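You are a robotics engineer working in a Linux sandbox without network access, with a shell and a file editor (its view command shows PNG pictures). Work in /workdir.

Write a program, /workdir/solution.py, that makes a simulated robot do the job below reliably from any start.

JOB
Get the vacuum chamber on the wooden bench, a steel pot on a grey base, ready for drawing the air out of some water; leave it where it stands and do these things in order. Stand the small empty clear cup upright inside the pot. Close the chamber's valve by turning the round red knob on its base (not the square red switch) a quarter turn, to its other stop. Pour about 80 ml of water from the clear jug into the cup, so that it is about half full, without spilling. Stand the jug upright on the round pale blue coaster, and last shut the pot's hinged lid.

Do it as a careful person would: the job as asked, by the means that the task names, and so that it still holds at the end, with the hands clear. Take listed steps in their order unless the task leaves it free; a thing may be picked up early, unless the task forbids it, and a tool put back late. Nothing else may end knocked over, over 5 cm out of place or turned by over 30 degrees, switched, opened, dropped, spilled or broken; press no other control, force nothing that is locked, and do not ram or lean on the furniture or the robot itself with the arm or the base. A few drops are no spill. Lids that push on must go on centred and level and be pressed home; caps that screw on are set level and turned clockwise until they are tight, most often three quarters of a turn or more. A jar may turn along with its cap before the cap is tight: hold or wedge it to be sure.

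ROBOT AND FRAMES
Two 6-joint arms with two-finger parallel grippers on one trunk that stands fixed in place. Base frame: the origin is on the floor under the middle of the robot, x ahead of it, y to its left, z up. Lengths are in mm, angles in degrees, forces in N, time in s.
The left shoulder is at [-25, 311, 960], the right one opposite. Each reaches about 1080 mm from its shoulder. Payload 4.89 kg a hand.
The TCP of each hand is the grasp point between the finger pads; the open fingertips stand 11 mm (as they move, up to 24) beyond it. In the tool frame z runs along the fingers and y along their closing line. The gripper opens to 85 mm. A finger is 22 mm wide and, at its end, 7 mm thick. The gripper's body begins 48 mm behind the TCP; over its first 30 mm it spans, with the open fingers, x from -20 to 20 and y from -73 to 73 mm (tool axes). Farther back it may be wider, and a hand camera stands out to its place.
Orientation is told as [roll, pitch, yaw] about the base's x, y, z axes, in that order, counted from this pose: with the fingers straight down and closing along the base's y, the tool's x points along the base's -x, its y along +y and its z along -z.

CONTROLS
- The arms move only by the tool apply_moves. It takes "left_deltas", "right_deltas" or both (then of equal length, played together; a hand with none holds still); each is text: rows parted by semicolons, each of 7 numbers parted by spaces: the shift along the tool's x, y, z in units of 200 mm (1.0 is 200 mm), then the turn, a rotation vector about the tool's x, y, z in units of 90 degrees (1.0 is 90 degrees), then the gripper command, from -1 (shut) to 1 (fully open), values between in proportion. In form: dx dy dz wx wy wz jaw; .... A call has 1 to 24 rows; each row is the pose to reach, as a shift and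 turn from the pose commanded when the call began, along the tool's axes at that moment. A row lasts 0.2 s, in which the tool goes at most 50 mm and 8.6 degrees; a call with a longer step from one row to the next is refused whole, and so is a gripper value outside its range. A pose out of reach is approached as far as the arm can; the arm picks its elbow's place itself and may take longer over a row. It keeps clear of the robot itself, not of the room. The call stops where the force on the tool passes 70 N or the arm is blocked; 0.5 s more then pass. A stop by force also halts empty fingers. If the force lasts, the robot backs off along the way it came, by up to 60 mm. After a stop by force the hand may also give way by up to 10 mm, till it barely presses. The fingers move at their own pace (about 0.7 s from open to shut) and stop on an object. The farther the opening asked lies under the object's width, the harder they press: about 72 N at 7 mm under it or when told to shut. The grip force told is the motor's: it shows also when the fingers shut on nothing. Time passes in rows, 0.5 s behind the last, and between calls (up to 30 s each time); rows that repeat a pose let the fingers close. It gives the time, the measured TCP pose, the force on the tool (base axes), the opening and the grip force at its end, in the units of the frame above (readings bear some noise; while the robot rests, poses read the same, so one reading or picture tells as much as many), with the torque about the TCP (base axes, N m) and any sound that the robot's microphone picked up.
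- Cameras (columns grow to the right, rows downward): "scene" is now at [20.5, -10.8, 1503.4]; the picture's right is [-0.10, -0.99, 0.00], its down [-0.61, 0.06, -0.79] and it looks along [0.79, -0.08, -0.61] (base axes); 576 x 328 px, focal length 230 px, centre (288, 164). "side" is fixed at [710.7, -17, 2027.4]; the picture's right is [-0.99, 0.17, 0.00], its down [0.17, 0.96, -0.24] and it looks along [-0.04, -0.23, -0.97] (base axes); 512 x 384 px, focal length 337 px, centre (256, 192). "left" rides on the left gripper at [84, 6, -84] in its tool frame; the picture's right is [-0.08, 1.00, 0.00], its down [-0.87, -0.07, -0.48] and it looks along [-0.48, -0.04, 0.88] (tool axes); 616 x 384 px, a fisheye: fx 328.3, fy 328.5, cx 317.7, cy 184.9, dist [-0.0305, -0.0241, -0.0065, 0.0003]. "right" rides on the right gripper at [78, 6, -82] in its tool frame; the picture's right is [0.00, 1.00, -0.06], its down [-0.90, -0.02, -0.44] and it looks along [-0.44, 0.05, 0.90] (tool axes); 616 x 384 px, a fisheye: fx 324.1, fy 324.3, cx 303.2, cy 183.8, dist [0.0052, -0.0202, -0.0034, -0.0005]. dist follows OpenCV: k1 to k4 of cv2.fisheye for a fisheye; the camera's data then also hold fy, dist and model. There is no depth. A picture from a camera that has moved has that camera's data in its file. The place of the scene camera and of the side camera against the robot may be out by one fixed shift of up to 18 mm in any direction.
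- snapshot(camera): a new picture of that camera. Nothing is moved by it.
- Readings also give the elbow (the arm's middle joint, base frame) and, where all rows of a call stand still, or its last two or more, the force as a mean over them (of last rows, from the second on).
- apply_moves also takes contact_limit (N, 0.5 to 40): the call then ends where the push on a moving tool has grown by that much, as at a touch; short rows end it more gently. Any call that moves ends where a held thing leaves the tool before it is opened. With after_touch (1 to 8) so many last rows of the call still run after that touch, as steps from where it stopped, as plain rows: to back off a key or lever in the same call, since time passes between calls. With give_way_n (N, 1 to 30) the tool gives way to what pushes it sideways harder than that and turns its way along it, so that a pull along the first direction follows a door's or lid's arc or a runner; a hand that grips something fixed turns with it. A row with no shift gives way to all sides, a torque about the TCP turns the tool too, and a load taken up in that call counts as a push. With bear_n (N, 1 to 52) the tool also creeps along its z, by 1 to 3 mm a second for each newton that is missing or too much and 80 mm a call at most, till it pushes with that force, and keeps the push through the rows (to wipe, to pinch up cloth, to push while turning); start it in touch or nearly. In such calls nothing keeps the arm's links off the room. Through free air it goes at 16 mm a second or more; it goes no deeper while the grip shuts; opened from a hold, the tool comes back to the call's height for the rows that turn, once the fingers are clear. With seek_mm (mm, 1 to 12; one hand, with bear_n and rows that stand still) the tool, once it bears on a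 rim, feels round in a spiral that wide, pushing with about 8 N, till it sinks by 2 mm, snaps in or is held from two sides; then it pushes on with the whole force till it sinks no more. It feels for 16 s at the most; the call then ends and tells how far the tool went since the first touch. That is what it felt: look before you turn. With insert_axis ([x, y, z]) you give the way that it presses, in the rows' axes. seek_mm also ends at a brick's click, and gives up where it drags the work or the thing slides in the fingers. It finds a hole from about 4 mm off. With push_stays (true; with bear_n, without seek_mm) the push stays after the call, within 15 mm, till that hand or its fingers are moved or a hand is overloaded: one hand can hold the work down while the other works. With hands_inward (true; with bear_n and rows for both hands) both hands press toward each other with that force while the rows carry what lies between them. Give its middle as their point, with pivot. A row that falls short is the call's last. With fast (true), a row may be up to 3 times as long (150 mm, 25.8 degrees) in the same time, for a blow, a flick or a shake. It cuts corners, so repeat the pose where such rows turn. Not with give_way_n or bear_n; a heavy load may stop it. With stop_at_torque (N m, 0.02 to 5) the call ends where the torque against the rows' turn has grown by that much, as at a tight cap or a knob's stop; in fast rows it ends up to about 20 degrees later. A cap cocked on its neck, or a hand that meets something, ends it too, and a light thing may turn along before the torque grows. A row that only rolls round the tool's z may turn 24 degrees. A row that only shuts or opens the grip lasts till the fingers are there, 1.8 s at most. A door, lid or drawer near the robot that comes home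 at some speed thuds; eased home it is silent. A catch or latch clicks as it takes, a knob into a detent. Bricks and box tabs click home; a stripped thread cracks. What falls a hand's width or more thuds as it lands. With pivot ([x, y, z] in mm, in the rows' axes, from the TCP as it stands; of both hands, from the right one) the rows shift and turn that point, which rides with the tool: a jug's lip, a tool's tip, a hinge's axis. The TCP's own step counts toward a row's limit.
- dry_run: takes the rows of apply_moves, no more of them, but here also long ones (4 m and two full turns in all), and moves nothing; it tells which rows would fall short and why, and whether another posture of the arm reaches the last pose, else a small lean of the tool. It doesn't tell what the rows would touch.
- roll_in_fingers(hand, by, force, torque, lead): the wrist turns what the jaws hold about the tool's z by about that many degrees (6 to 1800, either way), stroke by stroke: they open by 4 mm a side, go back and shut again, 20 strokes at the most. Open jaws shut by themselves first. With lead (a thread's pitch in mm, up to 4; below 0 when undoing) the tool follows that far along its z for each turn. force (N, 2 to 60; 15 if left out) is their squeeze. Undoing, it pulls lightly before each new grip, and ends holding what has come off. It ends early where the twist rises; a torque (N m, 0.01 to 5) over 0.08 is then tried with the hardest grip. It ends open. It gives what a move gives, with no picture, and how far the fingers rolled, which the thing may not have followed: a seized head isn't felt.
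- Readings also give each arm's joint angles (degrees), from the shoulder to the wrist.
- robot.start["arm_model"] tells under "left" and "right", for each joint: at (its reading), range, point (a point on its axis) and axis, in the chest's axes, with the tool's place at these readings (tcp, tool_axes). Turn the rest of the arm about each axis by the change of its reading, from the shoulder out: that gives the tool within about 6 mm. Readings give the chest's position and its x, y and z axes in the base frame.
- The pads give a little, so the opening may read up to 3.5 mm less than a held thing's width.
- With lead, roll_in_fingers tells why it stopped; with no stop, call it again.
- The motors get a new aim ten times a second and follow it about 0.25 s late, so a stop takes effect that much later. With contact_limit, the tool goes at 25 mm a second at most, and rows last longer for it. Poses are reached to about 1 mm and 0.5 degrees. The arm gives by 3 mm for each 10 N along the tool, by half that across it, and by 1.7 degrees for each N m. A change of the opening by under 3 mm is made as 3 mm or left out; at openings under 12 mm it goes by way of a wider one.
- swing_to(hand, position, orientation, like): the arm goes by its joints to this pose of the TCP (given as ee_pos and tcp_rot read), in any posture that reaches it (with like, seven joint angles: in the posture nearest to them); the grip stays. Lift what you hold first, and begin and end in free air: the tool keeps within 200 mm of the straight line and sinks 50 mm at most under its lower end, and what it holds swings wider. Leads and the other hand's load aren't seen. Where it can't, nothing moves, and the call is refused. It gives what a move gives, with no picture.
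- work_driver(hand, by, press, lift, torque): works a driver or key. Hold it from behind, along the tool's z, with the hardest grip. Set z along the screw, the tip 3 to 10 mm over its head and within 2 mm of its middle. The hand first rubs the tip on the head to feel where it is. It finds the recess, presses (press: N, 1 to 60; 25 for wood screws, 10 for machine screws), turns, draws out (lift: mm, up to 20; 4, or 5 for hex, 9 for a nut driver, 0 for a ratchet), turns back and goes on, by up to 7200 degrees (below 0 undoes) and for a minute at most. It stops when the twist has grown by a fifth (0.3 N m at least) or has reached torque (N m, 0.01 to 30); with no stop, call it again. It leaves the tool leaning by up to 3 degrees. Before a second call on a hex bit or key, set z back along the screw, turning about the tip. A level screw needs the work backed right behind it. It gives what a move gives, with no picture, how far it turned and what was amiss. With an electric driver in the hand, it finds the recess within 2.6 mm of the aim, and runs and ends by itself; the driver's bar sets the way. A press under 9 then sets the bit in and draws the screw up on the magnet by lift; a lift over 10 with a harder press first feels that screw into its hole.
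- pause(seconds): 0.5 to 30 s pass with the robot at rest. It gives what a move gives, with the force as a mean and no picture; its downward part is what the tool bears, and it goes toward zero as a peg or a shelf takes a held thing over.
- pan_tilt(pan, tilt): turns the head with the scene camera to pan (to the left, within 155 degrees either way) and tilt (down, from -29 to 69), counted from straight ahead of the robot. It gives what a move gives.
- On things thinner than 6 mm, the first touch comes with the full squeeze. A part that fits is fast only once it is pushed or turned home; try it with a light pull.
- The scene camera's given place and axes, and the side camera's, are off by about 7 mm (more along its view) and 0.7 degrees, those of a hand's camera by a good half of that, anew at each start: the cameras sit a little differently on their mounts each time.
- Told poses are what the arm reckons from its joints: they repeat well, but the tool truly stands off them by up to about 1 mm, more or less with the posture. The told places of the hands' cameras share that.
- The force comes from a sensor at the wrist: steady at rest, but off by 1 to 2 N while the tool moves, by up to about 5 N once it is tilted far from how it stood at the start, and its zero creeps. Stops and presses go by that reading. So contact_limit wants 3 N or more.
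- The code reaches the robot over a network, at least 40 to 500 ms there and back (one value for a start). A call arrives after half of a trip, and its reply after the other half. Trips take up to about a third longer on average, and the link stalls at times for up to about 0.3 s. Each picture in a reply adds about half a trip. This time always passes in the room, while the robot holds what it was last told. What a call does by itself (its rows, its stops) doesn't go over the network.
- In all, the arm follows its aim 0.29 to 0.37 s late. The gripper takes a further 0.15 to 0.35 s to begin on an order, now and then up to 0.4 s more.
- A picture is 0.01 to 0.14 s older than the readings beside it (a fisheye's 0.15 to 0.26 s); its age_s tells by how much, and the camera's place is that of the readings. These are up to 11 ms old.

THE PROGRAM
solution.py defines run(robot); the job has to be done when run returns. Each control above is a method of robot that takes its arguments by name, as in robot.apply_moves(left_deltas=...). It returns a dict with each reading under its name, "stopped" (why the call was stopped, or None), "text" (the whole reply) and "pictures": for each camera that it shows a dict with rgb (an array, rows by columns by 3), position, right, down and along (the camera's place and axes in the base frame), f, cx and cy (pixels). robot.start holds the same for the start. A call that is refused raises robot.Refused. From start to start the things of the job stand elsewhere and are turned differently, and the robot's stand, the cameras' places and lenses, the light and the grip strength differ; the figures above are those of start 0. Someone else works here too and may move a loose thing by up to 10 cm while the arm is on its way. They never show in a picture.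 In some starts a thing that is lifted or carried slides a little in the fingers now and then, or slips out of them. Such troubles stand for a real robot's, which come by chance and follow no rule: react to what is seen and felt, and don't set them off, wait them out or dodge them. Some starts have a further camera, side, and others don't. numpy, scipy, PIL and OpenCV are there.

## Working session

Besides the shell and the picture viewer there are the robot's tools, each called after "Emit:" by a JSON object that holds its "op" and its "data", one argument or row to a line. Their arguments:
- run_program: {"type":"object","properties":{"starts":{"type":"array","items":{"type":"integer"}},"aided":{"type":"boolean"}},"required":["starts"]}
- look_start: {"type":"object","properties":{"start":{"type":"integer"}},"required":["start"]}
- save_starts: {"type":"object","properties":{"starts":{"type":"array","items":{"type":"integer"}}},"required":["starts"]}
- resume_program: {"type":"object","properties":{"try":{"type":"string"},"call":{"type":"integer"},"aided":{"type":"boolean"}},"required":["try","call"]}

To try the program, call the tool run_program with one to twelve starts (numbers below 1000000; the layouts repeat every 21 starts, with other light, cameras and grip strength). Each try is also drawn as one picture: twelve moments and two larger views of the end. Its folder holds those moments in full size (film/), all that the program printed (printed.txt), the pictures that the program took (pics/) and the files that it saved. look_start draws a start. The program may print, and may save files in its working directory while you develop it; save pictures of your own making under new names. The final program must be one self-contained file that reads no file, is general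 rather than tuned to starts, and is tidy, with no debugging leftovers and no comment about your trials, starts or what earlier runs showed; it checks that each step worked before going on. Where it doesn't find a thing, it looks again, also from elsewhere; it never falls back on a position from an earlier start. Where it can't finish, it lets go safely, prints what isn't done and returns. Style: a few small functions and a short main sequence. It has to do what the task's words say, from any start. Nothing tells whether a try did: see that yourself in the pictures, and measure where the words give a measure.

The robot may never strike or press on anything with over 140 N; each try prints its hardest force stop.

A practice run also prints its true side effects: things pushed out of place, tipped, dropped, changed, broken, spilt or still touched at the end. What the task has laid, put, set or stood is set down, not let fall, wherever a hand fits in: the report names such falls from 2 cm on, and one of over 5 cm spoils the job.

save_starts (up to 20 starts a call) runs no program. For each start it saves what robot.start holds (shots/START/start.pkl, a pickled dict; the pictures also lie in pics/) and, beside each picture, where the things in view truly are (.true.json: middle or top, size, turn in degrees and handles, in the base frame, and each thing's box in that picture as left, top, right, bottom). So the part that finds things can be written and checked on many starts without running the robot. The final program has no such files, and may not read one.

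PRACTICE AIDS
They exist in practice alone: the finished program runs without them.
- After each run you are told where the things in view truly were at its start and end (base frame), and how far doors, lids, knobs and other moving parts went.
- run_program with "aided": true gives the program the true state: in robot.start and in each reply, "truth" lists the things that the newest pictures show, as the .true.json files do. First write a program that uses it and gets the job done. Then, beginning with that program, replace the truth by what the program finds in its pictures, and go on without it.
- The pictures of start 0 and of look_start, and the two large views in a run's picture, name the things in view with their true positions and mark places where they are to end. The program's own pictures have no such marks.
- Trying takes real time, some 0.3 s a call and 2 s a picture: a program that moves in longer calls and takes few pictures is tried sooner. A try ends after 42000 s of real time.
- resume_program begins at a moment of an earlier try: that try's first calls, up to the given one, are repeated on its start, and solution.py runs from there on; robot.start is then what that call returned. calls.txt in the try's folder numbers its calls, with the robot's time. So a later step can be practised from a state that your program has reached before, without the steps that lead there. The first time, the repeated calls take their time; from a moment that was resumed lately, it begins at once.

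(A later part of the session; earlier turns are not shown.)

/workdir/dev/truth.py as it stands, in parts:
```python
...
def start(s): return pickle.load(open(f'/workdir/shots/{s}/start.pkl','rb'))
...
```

View /workdir/dev/a.png

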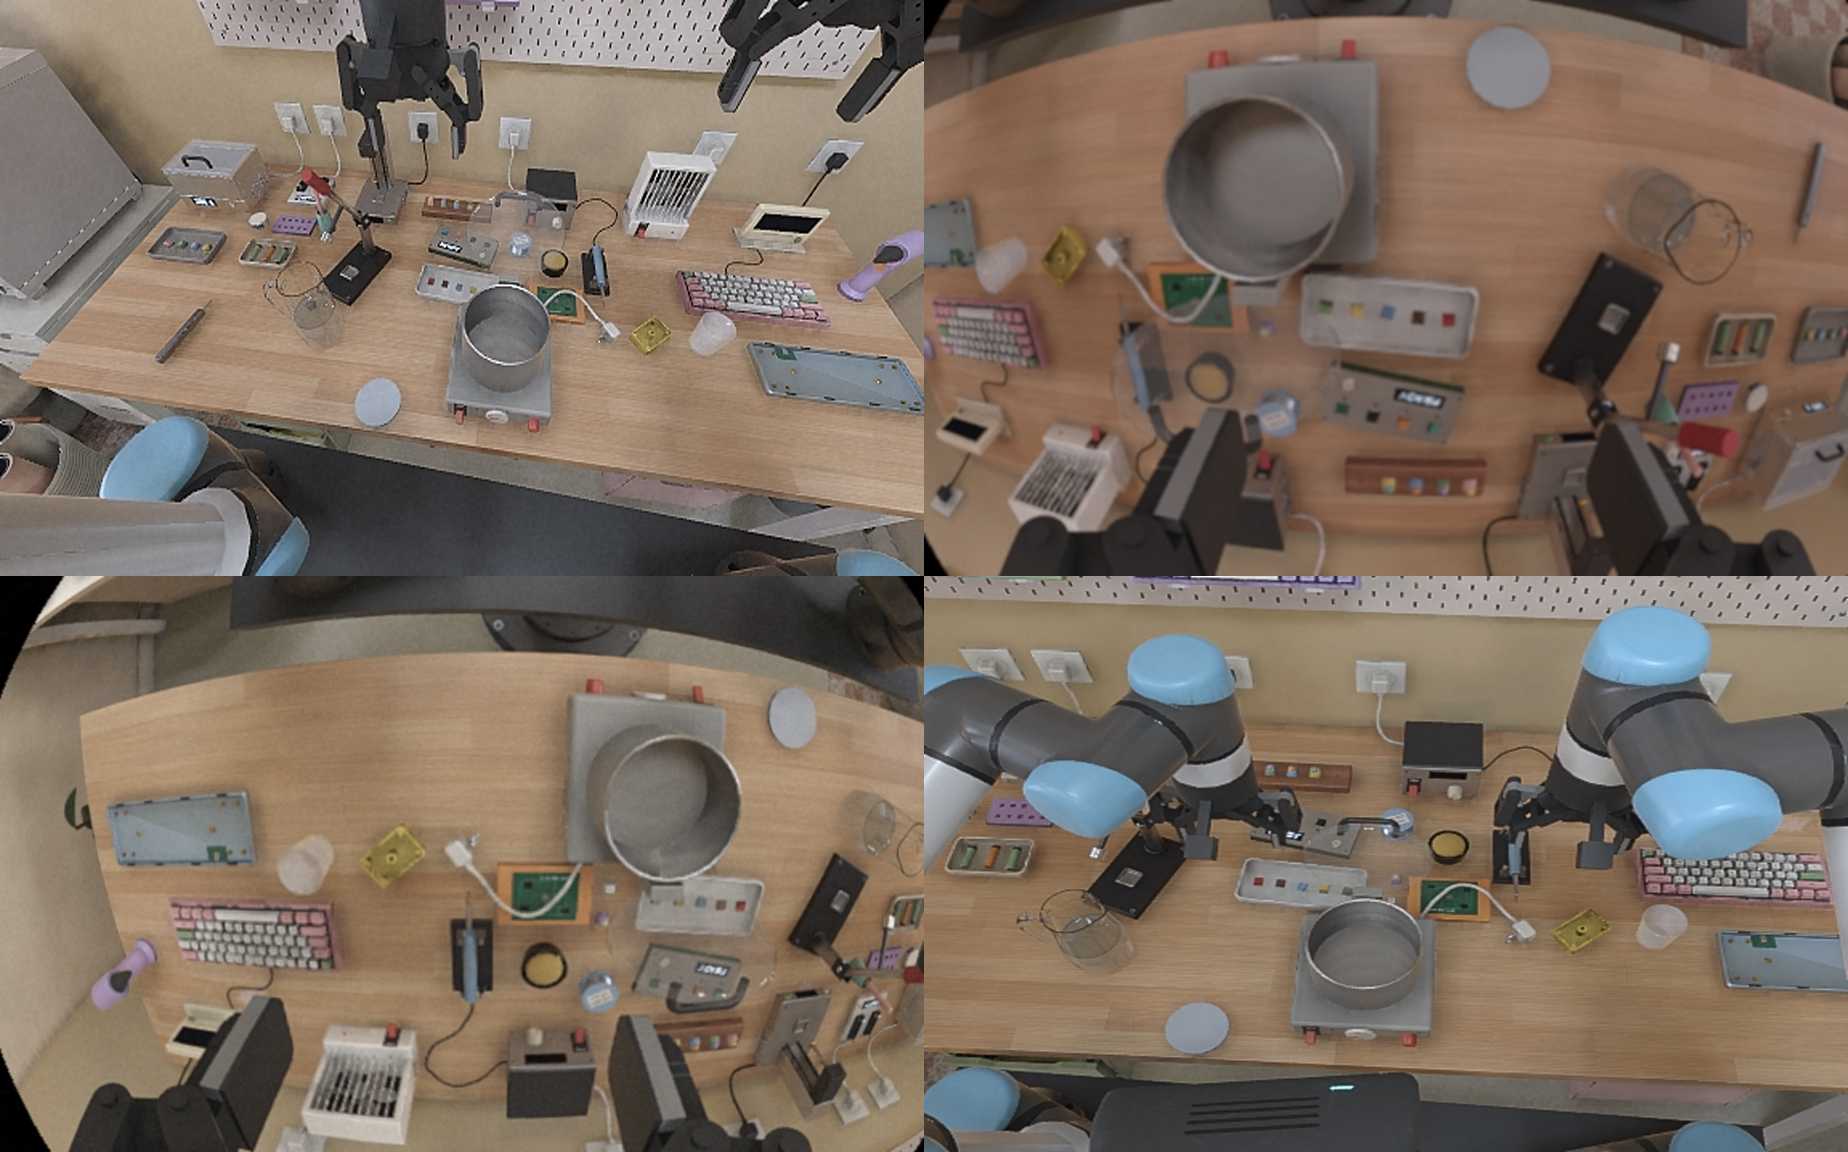

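```bash
cd /workdir; cat > dev/base.py <<'E'
import numpy as np, cv2, pickle
from scipy.spatial.transform import Rotation as Rot
DOWN = np.diag([-1.0, 1.0, -1.0])
UP = np.array([0, 0, 1.0])
def unit(v):
    v = np.asarray(v, float); return v / np.linalg.norm(v, axis=-1, keepdims=True)
def turn(axis, deg): return Rot.from_rotvec(unit(axis) * np.radians(deg)).as_matrix()
def heading(deg): return np.array([np.cos(np.radians(deg)), np.sin(np.radians(deg)), 0.0])
def tool(az, tilt, roll=0):
    """fingers point along azimuth az, tilt from straight down; roll 0: camera below/behind, 180: camera on top"""
    return turn(UP, az) @ turn([0, 1, 0], -tilt) @ DOWN @ turn(UP, roll)
def project(pic, P):
    d = np.asarray(P, float) - pic['position']
    x, y, z = d @ pic['right'], d @ pic['down'], d @ pic['along']
    if pic.get('model') == 'fisheye':
        r = np.hypot(x, y) + 1e-9; t = np.arctan2(r, z); k = pic['dist']; t2 = t * t
        s = t * (1 + t2 * (k[0] + t2 * (k[1] + t2 * (k[2] + t2 * k[3])))) / r
    else: s = 1 / np.maximum(z, 1e-6)
    return np.stack([pic['cx'] + pic['f'] * x * s, pic['cy'] + pic.get('fy', pic['f']) * y * s], -1)
def rays(pic, uv):
    uv = np.asarray(uv, float)
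    x = (uv[..., 0] - pic['cx']) / pic['f']; y = (uv[..., 1] - pic['cy']) / pic.get('fy', pic['f'])
    z = np.ones_like(x)
    if pic.get('model') == 'fisheye':
        r = np.hypot(x, y) + 1e-9; T = np.linspace(0, 1.3, 300); k = pic['dist']
        t = np.interp(r, T * (1 + k[0]*T**2 + k[1]*T**4 + k[2]*T**6 + k[3]*T**8), T)
        x, y, z = x * np.sin(t) / r, y * np.sin(t) / r, np.cos(t)
    return unit(x[..., None] * pic['right'] + y[..., None] * pic['down'] + z[..., None] * pic['along'])
def on_plane(pic, uv, z):
    d = rays(pic, uv); return pic['position'] + d * ((z - pic['position'][2]) / d[..., 2])[..., None]
class Bot:
    def __init__(s, robot):
        s.r = robot; s.last = robot.start; s.jaw = {'left': 1.0, 'right': 1.0}; s.T = {}; s.pics = []
        s.note(robot.start)
    def note(s, rep):
        if 'left_ee_pos' in rep: s.last = rep
        for t in rep.get('truth', []) if not isinstance(rep.get('truth'), dict) else rep['truth']['things']: s.T[t['name']] = t
        return rep
    def pose(s, h):
        return np.array(s.last[h + '_ee_pos']), Rot.from_euler('xyz', s.last[h + '_tcp_rot'], degrees=True).as_matrix() @ DOWN
    def path(s, h, poses, gap=None, **kw):
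        if gap is not None: s.jaw[h] = float(np.clip(gap / 42.5 - 1, -1, 1))
        for i in range(0, len(poses), 24):
            p0, R0 = s.pose(h)
            rows = [' '.join('%.5f' % v for v in [*(R0.T @ (p - p0) / 200), *(Rot.from_matrix(R0.T @ R).as_rotvec(degrees=True) / 90), s.jaw[h]]) for p, R in poses[i:i + 24]]
            rep = s.note(s.r.apply_moves(**{h + '_deltas': ';'.join(rows)}, **kw))
            if rep['stopped']: print('stopped', rep['stopped']); break
        return rep
    def move(s, h, p=None, R=None, gap=None, step=40, ang=7, **kw):
        p0, R0 = s.pose(h)
        p = p0 if p is None else np.asarray(p, float); R = R0 if R is None else R
        w = Rot.from_matrix(R @ R0.T).as_rotvec()
        n = int(max(1, np.ceil(np.linalg.norm(p - p0) / step), np.ceil(np.degrees(np.linalg.norm(w)) / ang)))
        return s.path(h, [(p0 + (p - p0) * t, Rot.from_rotvec(w * t).as_matrix() @ R0) for t in np.arange(1, n + 1) / n], gap, **kw)
    def snap(s, c, tag=''):
        rep = s.note(s.r.snapshot(camera=c)); pic = dict(rep['pictures'][c]); pic['tag'] = tag; pic['cam'] = c
        pic['truth'] = dict(s.T); pic['pose'] = {h: s.pose(h) for h in ('left', 'right')}
        s.pics.append(pic); return pic
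    def dump(s): pickle.dump(s.pics, open('pics.pkl', 'wb'))
E
cat > dev/e1.py <<'E'
def run(robot):
    print(robot.start.get('truth'))
    b = Bot(robot); T = b.T
    jug = np.array(T['water jug']['centre']); pot = np.array(T['vacuum chamber pot']['top']); cup = np.array(T['mixing cup']['centre'])
    knob = np.array(T['vacuum chamber vent valve dial']['centre'])
    rep = b.move('left', jug + [-20, 0, 200], tool(0, 0)); print(rep['text'], rep.keys(), rep['pictures'].keys())
    rep = robot.snapshot(camera='left'); print(rep['text'], rep.keys())
    b.snap('left')
    b.move('left', jug + [-130, 0, 130], tool(0, 30)); b.snap('left')
    rep = b.move('left', jug + [-170, 0, 50], tool(0, 65)); b.snap('left'); print(rep['text'])
    b.move('left', jug + [-170, 0, 250], tool(0, 0))
    b.move('right', cup + [-20, 0, 130], tool(0, 0)); b.snap('right')
    b.move('right', cup + [-120, 0, 80], tool(0, 55)); b.snap('right')
    b.move('right', knob + [-70, 0, 90], tool(0, 45)); b.snap('right')
    b.move('right', knob + [-30, 0, 130], tool(0, 0)); b.snap('right')
    b.move('right', pot + [-80, 0, 300], tool(0, 20)); b.snap('right')
    b.move('right', pot + [60, -200, 260], tool(90, 50)); b.snap('right'); b.snap('scene'); b.snap('side')
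    print(robot.pause(seconds=2)['text'])
    print(robot.dry_run(right_deltas='0 0 5 0 0 0 1'))
    b.dump()
E
cat dev/base.py dev/e1.py > solution.py
```

```text
(no output)
```

Emit:
{"op": "run_program", "data": {
  "starts": [9],
  "aided": true
}}

```text
start 9: the program ran to its end; ended at 27 s after 24 calls; force stops 0; side effects: none; picture: runs/003_start9/film.png
truly, at the start (base frame, mm): mixing cup middle [580.0, -291.0, 838.0], turned -168.0 degrees; vacuum chamber pot top [695.0, 57.0, 859.0], turned -88.0 degrees; vacuum chamber vent valve dial middle [577.0, -16.0, 828.0], turned to 90.0 degrees (shut 0.0, open 90.0); water jug middle [668.0, 394.0, 887.0], turned 95.0 degrees; resin coaster middle [587.0, 247.0, 807.0], turned -13.0 degrees; vacuum chamber lid middle [794.0, 61.0, 1052.0], turned to 95.0 degrees (shut 0.0, open 95.0)
truly, at the end (base frame, mm): mixing cup middle [580.0, -291.0, 838.0], turned -168.0 degrees; vacuum chamber pot top [695.0, 57.0, 859.0], turned -88.0 degrees; vacuum chamber vent valve dial middle [577.0, -16.0, 828.0], turned to 90.0 degrees (shut 0.0, open 90.0); water jug middle [668.0, 394.0, 887.0], turned 95.0 degrees; resin coaster middle [587.0, 247.0, 807.0], turned -13.0 degrees; vacuum chamber lid middle [794.0, 61.0, 1052.0], turned to 95.0 degrees (shut 0.0, open 95.0); vacuum chamber plug middle [762.0, -124.0, 818.0], turned -174.0 degrees; vacuum chamber cord middle [841.0, -75.0, 822.0]; circuit board middle [878.0, -69.0, 818.0], turned -125.0 degrees; silicone solder mat middle [878.0, -69.0, 810.0], turned -125.0 degrees; soldering iron middle [935.0, -156.0, 836.0], turned -178.0 degrees; vacuum chamber middle [687.0, 56.0, 880.0], turned -88.0 degrees; switch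 opener lever middle [830.0, 428.0, 1019.0], turned to 60.0 degrees (shut 60.0, open 0.0); printed case middle [826.0, -304.0, 813.0], turned -85.0 degrees; hot-swap switch middle [846.0, 33.0, 811.0], turned -88.0 degrees; iron rest middle [963.0, -153.0, 824.0], turned -88.0 degrees
truly, parts that move: vacuum chamber vent valve dial turns from 0 (shut) to 90 (open) degrees: 90 at the start, 90 to 90 on the way, 90 at the end; vacuum chamber lid turns from 0 (shut) to 95 (open) degrees: 95 at the start, 95 to 95 on the way, 95 at the end; switch opener lever turns from 60 (shut) to 0 (open) degrees: 60 at the start, 60 to 60 on the way, 60 at the end; vacuum chamber pump switch turns from 0 (shut) to 44 (open) degrees: -0 at the start, -0 to -0 on the way, -0 at the end; vacuum chamber gauge needle turns from 0 (shut) to 245 (open) degrees: -0 at the start, -0 to -0 on the way, -0 at the end; test keyboard shift key slides from 0 (shut) to 4 (open) mm: -0 at the start, -0 to -0 on the way, -0 at the end; test keyboard caps key slides from 0 (shut) to 4 (open) mm: -0 at the start, -0 to -0 on the way, -0 at the end; test keyboard control key slides from 0 (shut) to 4 (open) mm: -0 at the start, -0 to -0 on the way, -0 at the end
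0, 'tilt': 0, 'foot_top_z': [803.0, 873.0]}, {'name': 'vacuum chamber pot', 'top': [695.0, 57.0, 859.0], 'size': [120.0, 120.0], 'yaw': -88.0}, {'name': 'vacuum chamber vent valve dial', 'centre': [577.0, -16.0, 828.0], 'handles': [[576.0, -16.0, 828.0]], 'moves': 'turns', 'axis': [1.0, 0.04, 0.0], 'pivot': [587.0, -15.0, 828.0], 'now': 90.0, 'shut_open': [0.0, 90.0]}, {'name': 'water jug', 'centre': [668.0, 394.0, 887.0], 'size': [140.0, 95.0, 168.0], 'yaw': 95.0, 'tilt': 0, 'foot_top_z': [803.0, 971.0], 'handles': [[662.0, 458.0, 910.0]]}, {'name': 'resin coaster', 'centre': [587.0, 247.0, 807.0], 'size': [90.0, 90.0, 8.0], 'yaw': -13.0, 'tilt': 0, 'foot_top_z': [803.0, 811.0]}, {'name': 'vacuum chamber lid', 'centre': [794.0, 61.0, 1052.0], 'handles': [[831.0, 62.0, 1101.0]], 'moves': 'turns', 'axis': [-0.04, 1.0, 0.0], 'pivot': [785.0, 60.0, 960.0], 'now': 95.0, 'shut_open': [0.0, 95.0]}, {'name': 'vacuum chamber plug', 'centre': [762.0, -124.0, 818.0], 'size': [30.0, 34.0, 45.0], 'yaw': -174.0, 'tilt': 90, 'foot_top_z': [803.0, 833.0]}, {'name': 'vacuum chamber cord', 'centre': [841.0, -75.0, 822.0], 'corners': [[871.0, -58.0, 825.0], [799.0, -9.0, 823.0], [793.0, -131.0, 818.0], [860.0, -108.0, 825.0]], 'top_z': 826.0}, {'name': 'circuit board', 'centre': [878.0, -69.0, 818.0], 'size': [90.0, 70.0, 3.0], 'yaw': -125.0, 'tilt': 0, 'foot_top_z': [817.0, 820.0]}, {'name': 'silicone solder mat', 'centre': [878.0, -69.0, 810.0], 'size': [130.0, 90.0, 14.0], 'yaw': -125.0, 'tilt': 0, 'foot_top_z': [803.0, 817.0]}, {'name': 'soldering iron', 'centre': [935.0, -156.0, 836.0], 'size': [176.0, 18.0, 18.0], 'yaw': -178.0, 'tilt': 15, 'foot_top_z': [825.0, 847.0]}, {'name': 'vacuum chamber', 'centre': [687.0, 56.0, 880.0], 'size': [200.0, 216.0, 155.0], 'yaw': -88.0, 'tilt': 0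, 'foot_top_z': [803.0, 958.0]}, {'name': 'switch opener lever', 'centre': [830.0, 428.0, 1019.0], 'handles': [[820.0, 415.0, 1070.0]], 'moves': 'turns', 'axis': [-0.78, 0.63, 0.0], 'pivot': [873.0, 481.0, 923.0], 'now': 60.0, 'shut_open': [60.0, 0.0]}, {'name': 'printed case', 'centre': [826.0, -304.0, 813.0], 'size': [80.0, 50.0, 20.0], 'yaw': -85.0, 'tilt': 0, 'foot_top_z': [803.0, 823.0]}, {'name': 'hot-swap switch', 'centre': [846.0, 33.0, 811.0], 'size': [15.0, 15.0, 16.0], 'yaw': -88.0, 'tilt': 0, 'foot_top_z': [803.0, 819.0]}, {'name': 'iron rest', 'centre': [963.0, -153.0, 824.0], 'size': [60.0, 120.0, 42.0], 'yaw': -88.0, 'tilt': 0, 'foot_top_z': [803.0, 845.0]}], 'pictures': {}}
```

```bash
cd /workdir; ls runs/003_start9 runs/003_start9/*/; cut -c1-600 runs/003_start9/printed.txt; cut -c1-200 runs/003_start9/calls.txt
cat > dev/mont.py <<'E'
import sys,pickle,cv2,numpy as np
def mont(ims,cols,out,size=None):
    size=size or ims[0].shape[1::-1]
    ims=[cv2.resize(np.ascontiguousarray(i),size,interpolation=cv2.INTER_CUBIC) for i in ims]
    ims=[np.dstack([i]*3) if i.ndim==2 else i for i in ims]
    while len(ims)%cols: ims.append(ims[0]*0)
    cv2.imwrite(out,np.vstack([np.hstack(ims[i:i+cols]) for i in range(0,len(ims),cols)])[...,::-1])
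if __name__=='__main__':
    P=pickle.load(open(sys.argv[1]+'/pics.pkl','rb'))
    idx=[int(a) for a in sys.argv[3:]] or range(len(P))
    cols=int(sys.argv[2]); w=min(1232,1848//cols)
    mont([P[i]['rgb'] for i in idx],cols,'/workdir/dev/a.png',(w,w*384//616))
E
python3 dev/mont.py runs/003_start9 3 0 1 2 3 4 5 6 7 8
```

```text
runs/003_start9:
calls.txt
film
film.png
pics
pics.pkl
printed.txt
solution.py

runs/003_start9/film/:
00_0s.png
01_6s.png
02_6s.png
03_11s.png
04_11s.png
05_16s.png
06_16s.png
07_25s.png
08_25s.png
09_25s.png
10_25s.png
11_27s.png

runs/003_start9/pics/:
000_left.json
000_left.png
000_right.json
000_right.png
000_scene.json
000_scene.png
000_side.json
000_side.png
002_left.json
002_left.png
003_left.json
003_left.png
005_left.json
005_left.png
008_left.json
008_left.png
012_right.json
012_right.png
014_right.json
014_right.png
017_right.json
017_right.png
019_right.json
019_right.png
021_right.json
021_right.png
024_right.json
024_right.png
025_scene.json
025_scene.png
026_side.json
026_side.png
[{'name': 'mixing cup', 'centre': [580.0, -291.0, 838.0], 'size': [66.0, 64.0, 70.0], 'yaw': -168.0, 'tilt': 0, 'foot_top_z': [803.0, 873.0]}, {'name': 'vacuum chamber pot', 'top': [695.0, 57.0, 859.0], 'size': [120.0, 120.0], 'yaw': -88.0}, {'name': 'vacuum chamber vent valve dial', 'centre': [577.0, -16.0, 828.0], 'handles': [[576.0, -16.0, 828.0]], 'moves': 'turns', 'axis': [1.0, 0.04, 0.0], 'pivot': [587.0, -15.0, 828.0], 'now': 90.0, 'shut_open': [0.0, 90.0]}, {'name': 'water jug', 'centre': [668.0, 394.0, 887.0], 'size': [140.0, 95.0, 168.0], 'yaw': 95.0, 'tilt': 0, 'foot_top_z': [803.0,
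time: 2.4
left_ee_pos: [647.6, 394.5, 1086.9]
left_tcp_rot: [-0.1, 0.1, 0.0]
left_force: [0.0, -0.7, -0.1]
left_wrist_torque: [0.11, -0.02, 0.0]
left_finger_gap: 85.2
left_grasp_force: 0.1
left_joint angles: [-10.7, 11.5, 0.0, 85.5, 96.8, 90.0, -10.7]
left_elbow: [143.9, 429.1, 1376.8]
right_ee_pos: [363.9, -133.8, 1267.4]
right_tcp_rot: [0.0, 0.0, 0.0]
right_force: [0.0, -0.2, 0.7]
right_wrist_torque: [0.03, 0.01, 0.0]
right_finger_gap: 85.2
right_grasp_force: 0.0
right_joint angles: [24.6, -10.0, 0.0, 80.5, 70.6, 90.0, 24.6]
right_elbow: [-10.2, -444.0, 1378.8]
left joints allow a turn about the tool's z of: [160.0, -180.0]
chest position: [-0.4, -0.2, 960.0]
chest axes: [[1.0, 0.0, 0.0002], [0.0, 1.0, 0.0002], [-0.0002, -0.0002, 1.0]]
head pan, tilt: [-1.6, 34.5] dict_keys(['stopped', 'text', 'time', 'left_ee_pos', 'left_tcp_rot', 'left_force', 'left_wrist_torque', 'left_finger_gap', 'left_grasp_force', 'left_joint angles', 'left_elbow', 'right_ee_pos', 'right_tcp_rot', 'right_force', 'right_wrist_torque', 'right_finger_gap', 'right_grasp_force', 'right_joint angles', 'right_elbow', "left joints allow a turn about the tool's z of", 'chest position', 'chest axes', 'head pan, tilt', 'truth', 'pictures']) dict_keys([])
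taken dict_keys(['stopped', 'text', 'taken', 'truth', 'pictures'])
time: 5.9
left_ee_pos: [504.7, 393.5, 949.8]
left_tcp_rot: [0.2, -59.1, -0.3]
left_force: [0.5, 0.3, 0.9]
left_wrist_torque: [0.0, 0.13, -0.09]
left_finger_gap: 85.2
left_grasp_force: 0.1
left_joint angles: [-27.8, 10.5, 0.0, 160.1, 226.5, 66.4, -15.3]
left_elbow: [132.1, 449.8, 1378.0]
left hand out of reach, approached as far as the arm can: row 5 (row 5: the arm would meet the robot's body; short by 14.0 mm and 6.0 degrees)
right_ee_pos: [364.5, -133.4, 1267.1]
right_tcp_rot: [0.0, 0.0, 0.0]
right_force: [0.7, 0.0, -0.1]
right_wrist_torque: [0.0, 0.09, 0.0]
right_finger_gap: 85.2
right_grasp_force: 0.1
right_joint angles: [24.6, -10.0, 0.0, 80.5, 70.6, 90.0, 24.6]
right_elbow: [-10.2, -444.0, 1378.8]
left joints allow a turn about the tool's z of: [160.0, -190.0]
chest position: [-0.1, 0.1, 960.0]
chest axes: [[1.0, 0.0, -0.0001], [0.0, 1.0, -0.0001], [0.0001, 0.0001, 1.0]]
head pan, tilt: [-1.6, 34.5]
time: 27.3
left_ee_pos: [497.5, 394.0, 1137.3]
left_tcp_rot: [0.3, 0.0, 0.0]
left_force: [0.0, 0.2, 0.5]
left_mean force: [-0.08, 0.14, 0.4]
left_wrist_torque: [-0.01, 0.03, -0.01]
left_finger_gap: 85.2
left_grasp_force: 0.0
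left_joint angles: [-14.3, -10.1, 0.0, 100.0, 90.0, 90.2, -14.3]
left_elbow: [-11.0, 394.9, 1377.8]
right_ee_pos: [755.1, -142.7, 1119.9]
right_tcp_rot: [0.0, -49.8, 90.2]
right_force: [1.7, -1.7, -1.4]
right_mean force: [1.57, -1.71, -1.08]
right_wrist_torque: [0.23, 0.23, 0.3]
right_finger_gap: 85.2
right_grasp_force: 0.1
right_joint angles: [-3.5, 28.1, 0.0, 69.4, 93.2, 40.3, -95.6]
right_elbow: [259.9, -425.0, 1335.0]
chest position: [-0.2, 0.0, 960.0]
chest axes: [[1.0, 0.0, 0.0], [0.0, 1.0, 0.0], [0.0, 0.0, 1.0]]
head pan, tilt: [-1.6, 34.5]
{'stopped': None, 'text': 'right hand would fall short: row 1 (row 1: joint 3 at its end (1 is at the shoulder); short by 369.0 mm and 0.0 degrees; no clear posture reaches the last pose from here)', 'right hand would fall short': 'row 1 (row 1: joint 3 at its end (1 is at the shoulder); short by 369.0 mm and 0.0 degrees; no clear posture reaches the last pose from here)', 'truth': [{'name': 'mixing cup', 'centre': [580.0, -291.0, 838.0], 'size': [66.0, 64.0, 70.0], 'yaw': -168.0, 'tilt': 0, 'foot_top_z': [803.0, 873.0]}, {'name': 'vacuum chamber pot', 'top': [695.0, 57.0, 859.0], 'size': [120
1 2.4 s apply_moves
2 2.5 s snapshot
3 2.5 s snapshot
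4 4.2 s apply_moves
5 4.2 s snapshot
6 5.9 s apply_moves
7 5.9 s snapshot
8 8.4 s apply_moves
9 11.0 s apply_moves
10 11.1 s snapshot
11 13.3 s apply_moves
12 13.3 s snapshot
13 16.2 s apply_moves
14 16.3 s snapshot
15 18.3 s apply_moves
16 18.4 s snapshot
17 21.0 s apply_moves
18 21.1 s snapshot
19 24.5 s apply_moves
20 24.6 s snapshot
21 24.6 s snapshot
22 24.7 s snapshot
23 27.3 s pause
24 27.3 s dry_run
```

View /workdir/dev/a.png

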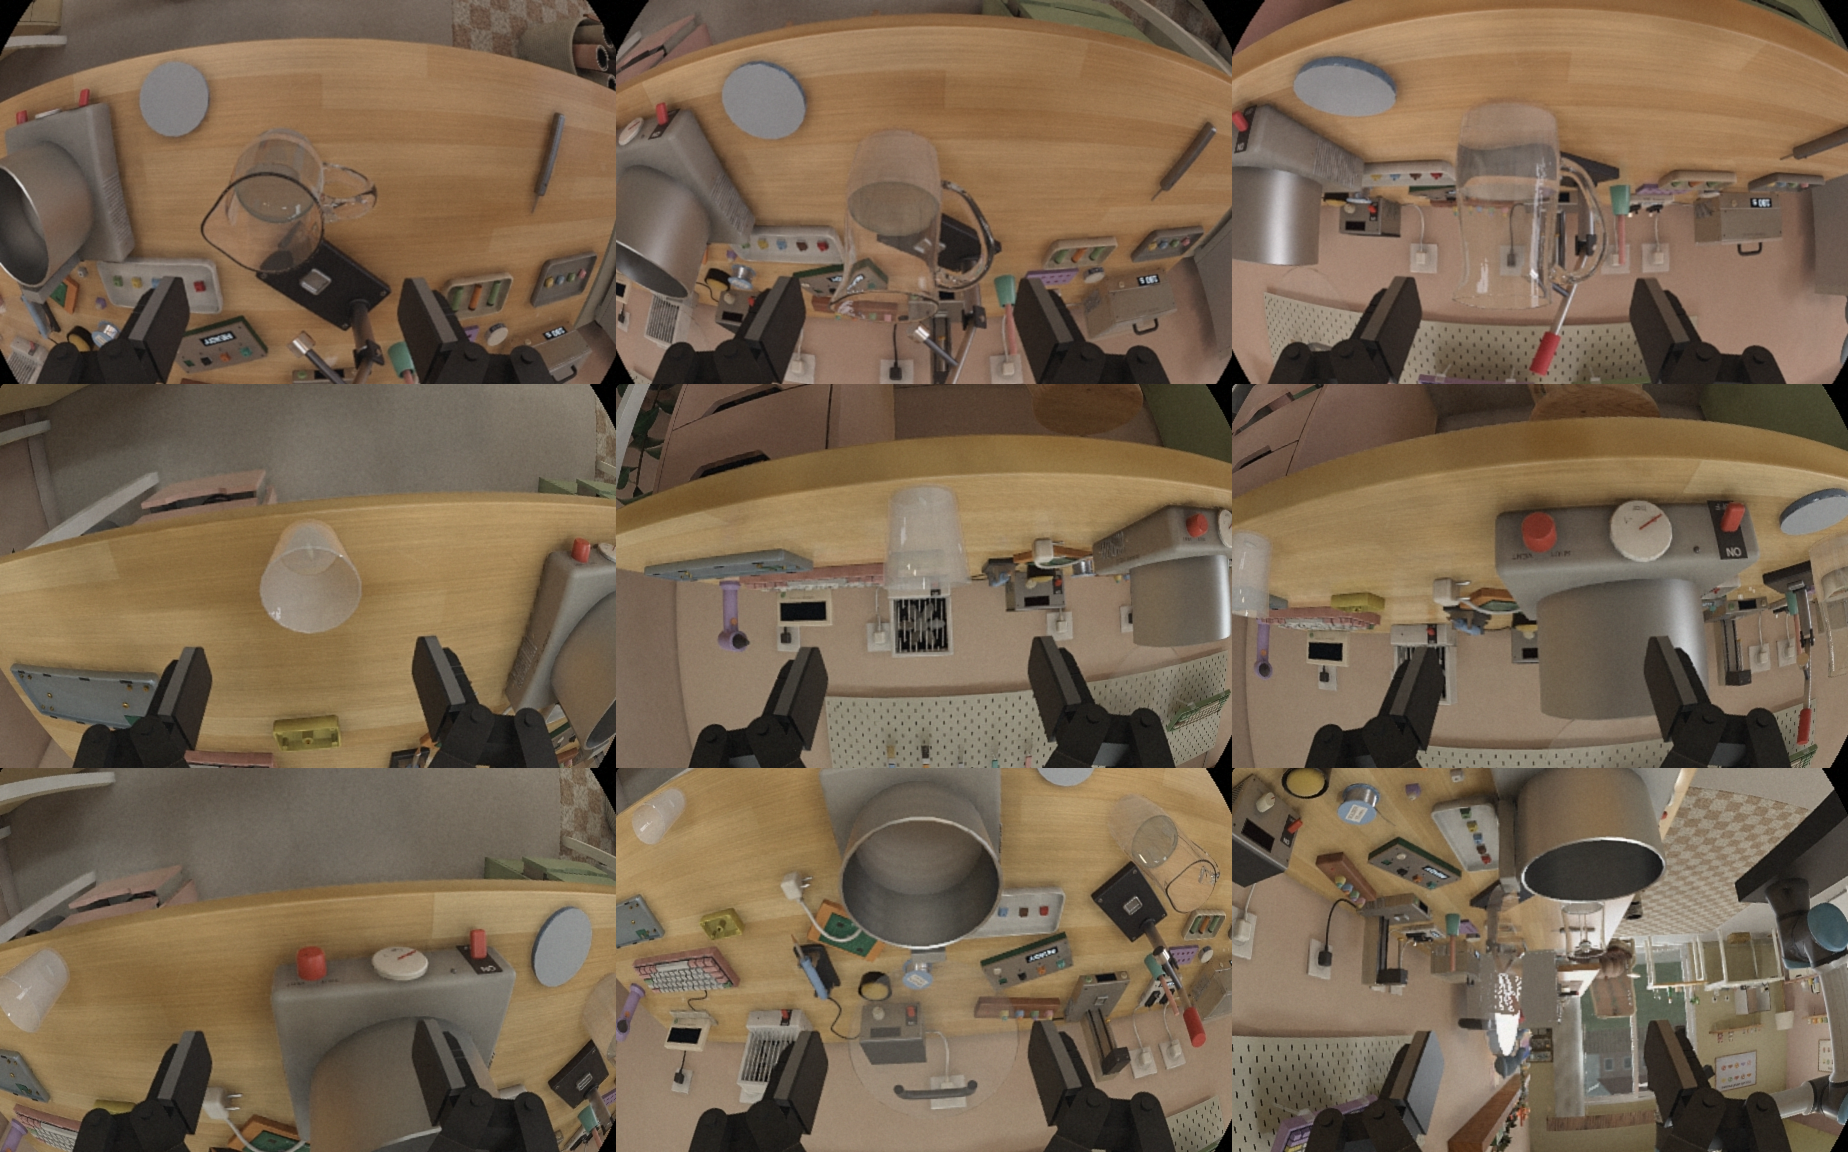

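```bash
cd /workdir; cat > dev/rect.py <<'E'
import sys; sys.path.insert(0,'/workdir/dev')
from base import *
from mont import mont
def rect(pic,o,u,v,ur,vr,s=4,grid=10):
    U,V=np.meshgrid(np.arange(ur[0],ur[1],1/s),np.arange(vr[1],vr[0],-1/s))
    P=np.array(o)+U[...,None]*np.array(u)+V[...,None]*np.array(v)
    m=project(pic,P).astype(np.float32)-0.5
    im=cv2.remap(pic['rgb'],m[...,0],m[...,1],cv2.INTER_CUBIC)
    if grid:
      for a in range(int(np.ceil(ur[0]/grid))*grid,ur[1],grid):
        for b in range(int(np.ceil(vr[0]/grid))*grid,vr[1],grid):
            cv2.circle(im,(int((a-ur[0])*s),int((vr[1]-b)*s)),2 if a%50==0 and b%50==0 else 1,(0,255,0) if a and b else (255,0,0),-1)
    return im
E
python3 -c "
import sys; sys.path.insert(0,'dev')
from rect import *
P=pickle.load(open('runs/003_start9/pics.pkl','rb'))
h=heading(95); c=np.array([668,394,803.])-h*16
a=rect(P[0],c+[0,0,167],h,heading(185),(-70,100),(-85,95))
b=rect(P[1],c,h,UP,(-70,100),(-5,175))
d=rect(P[2],c,h,UP,(-70,100),(-5,175))
mont([a,b,d],3,'dev/a.png')
for p in P[:3]:print(p['position']-c)
"
```

```text
[-98.99449188  15.43911517 363.9       ]
[-239.69449188   15.13911517  244.4       ]
[-273.59449188   14.63911517  121.4       ]
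```

View /workdir/dev/a.png

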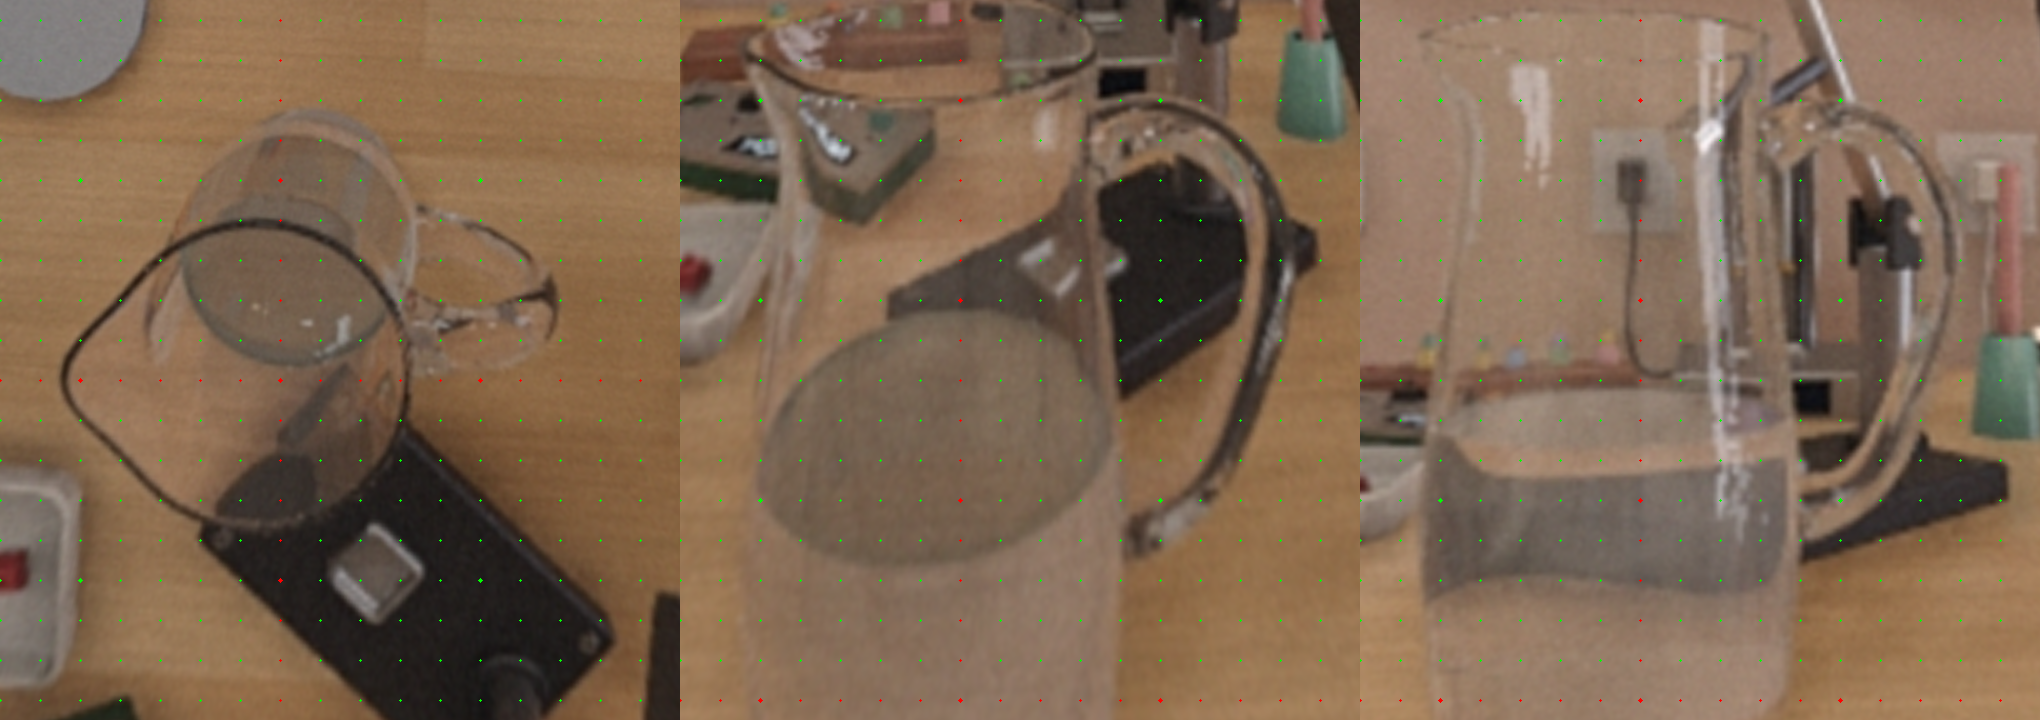

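```bash
cd /workdir; python3 -c "
import sys; sys.path.insert(0,'dev')
from rect import *
P=pickle.load(open('runs/003_start9/pics.pkl','rb'))
f=heading(2.2); l=heading(92.2)
k=np.array([587,-15.3,828.]); pot=np.array([695,57,859.])
a=rect(P[5],k-f*19,-l,UP,(-30,30),(-30,30),10)
b=rect(P[6],k,-l,f,(-30,30),(-40,20),10)
c=rect(P[7],pot+[0,0,99],-l,f,(-100,100),(-100,100),3)
d=rect(P[7],[831,62,1101],-l,UP,(-100,100),(-140,60),3)
e=rect(P[8],[785,60,960],f,UP,(-100,100),(-10,190),3)
g=rect(P[4],[580,-291,803],-l,UP,(-50,50),(-10,90),6)
mont([a,b,c,d,e,g],3,'dev/a.png')
"
cat > dev/e2.py <<'E'
def show(rep, h, tag=''):
    print(tag, 't', rep['time'], rep[h+'_ee_pos'], rep[h+'_tcp_rot'], 'F', rep[h+'_force'], rep.get(h+'_mean force'), 'T', rep[h+'_wrist_torque'], 'gap', rep[h+'_finger_gap'], rep[h+'_grasp_force'], rep['stopped'], {k: v for k, v in rep.items() if not k.startswith(('left_', 'right_', 'chest', 'head', 'left joints', 'right joints')) and k not in ('text', 'time', 'stopped', 'truth', 'pictures')})
def run(robot):
    b = Bot(robot); T = b.T
    for s in [1,1,1,1,1,1,5,5,5,5,30,30,30,30]:
        rep = robot.pause(seconds=s); print(s, rep['time'], rep['left_mean force'], rep['right_mean force'], rep['left_wrist_torque'])
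    pot = np.array(T['vacuum chamber pot']['top']); cup = np.array(T['mixing cup']['centre'])
    az = T['vacuum chamber pot']['yaw'] + 90; f = heading(az); l = heading(az + 90)
    h = 'right'
    b.move('left', [400, 400, 1250])
    b.move(h, cup + [0, 0, 120], tool(az, 0))
    b.move(h, cup + [0, 0, 22]); show(b.move(h, gap=59), h, 'cup')
    show(b.move(h, cup + [0, 0, 220]), h, 'lift'); b.snap(h)
    b.move(h, pot + [0, 0, 200]); b.snap('side'); b.snap('scene')
    show(b.move(h, pot + [0, 0, 80]), h, 'in')
    show(b.move(h, pot + [0, 0, 50], step=2, contact_limit=4), h, 'down')
    show(b.move(h, gap=75), h, 'open'); b.move(h, pot + [0, 0, 200]); b.snap(h); print(T['mixing cup'])
    k = np.array(T['vacuum chamber vent valve dial']['pivot'])
    def at(psi, back=0):
        R = turn(f, psi) @ tool(az, 30)
        return k - f * 16 - R[:, 2] * (14 + back), R
    b.move(h, pot + [0, 0, 200] - f * 200)
    b.move(h, *at(25, 70), gap=34); b.snap(h)
    for i in range(3):
        show(b.move(h, *at(25), step=4, contact_limit=5), h, 'at knob')
        if i == 0: b.snap(h)
        show(b.move(h, gap=19), h, 'grip')
        for a in range(15, -26, -10):
            rep = b.path(h, [at(x) for x in np.linspace(a + 8, a, 5)]); show(rep, h, f'psi {a}'); print(T['vacuum chamber vent valve dial']['now'])
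        show(b.move(h, gap=34), h, 'open'); b.snap(h); print(T['vacuum chamber vent valve dial'])
        if i == 1: break
        b.path(h, [at(x) for x in range(-20, 26, 5)])
    b.move(h, *at(-25, 100)); b.move(h, pot + [0, 0, 200] - f * 200 - l * 200, tool(az, 0))
    b.dump()
E
cat dev/base.py dev/e2.py > solution.py
```

```text
(no output)
```

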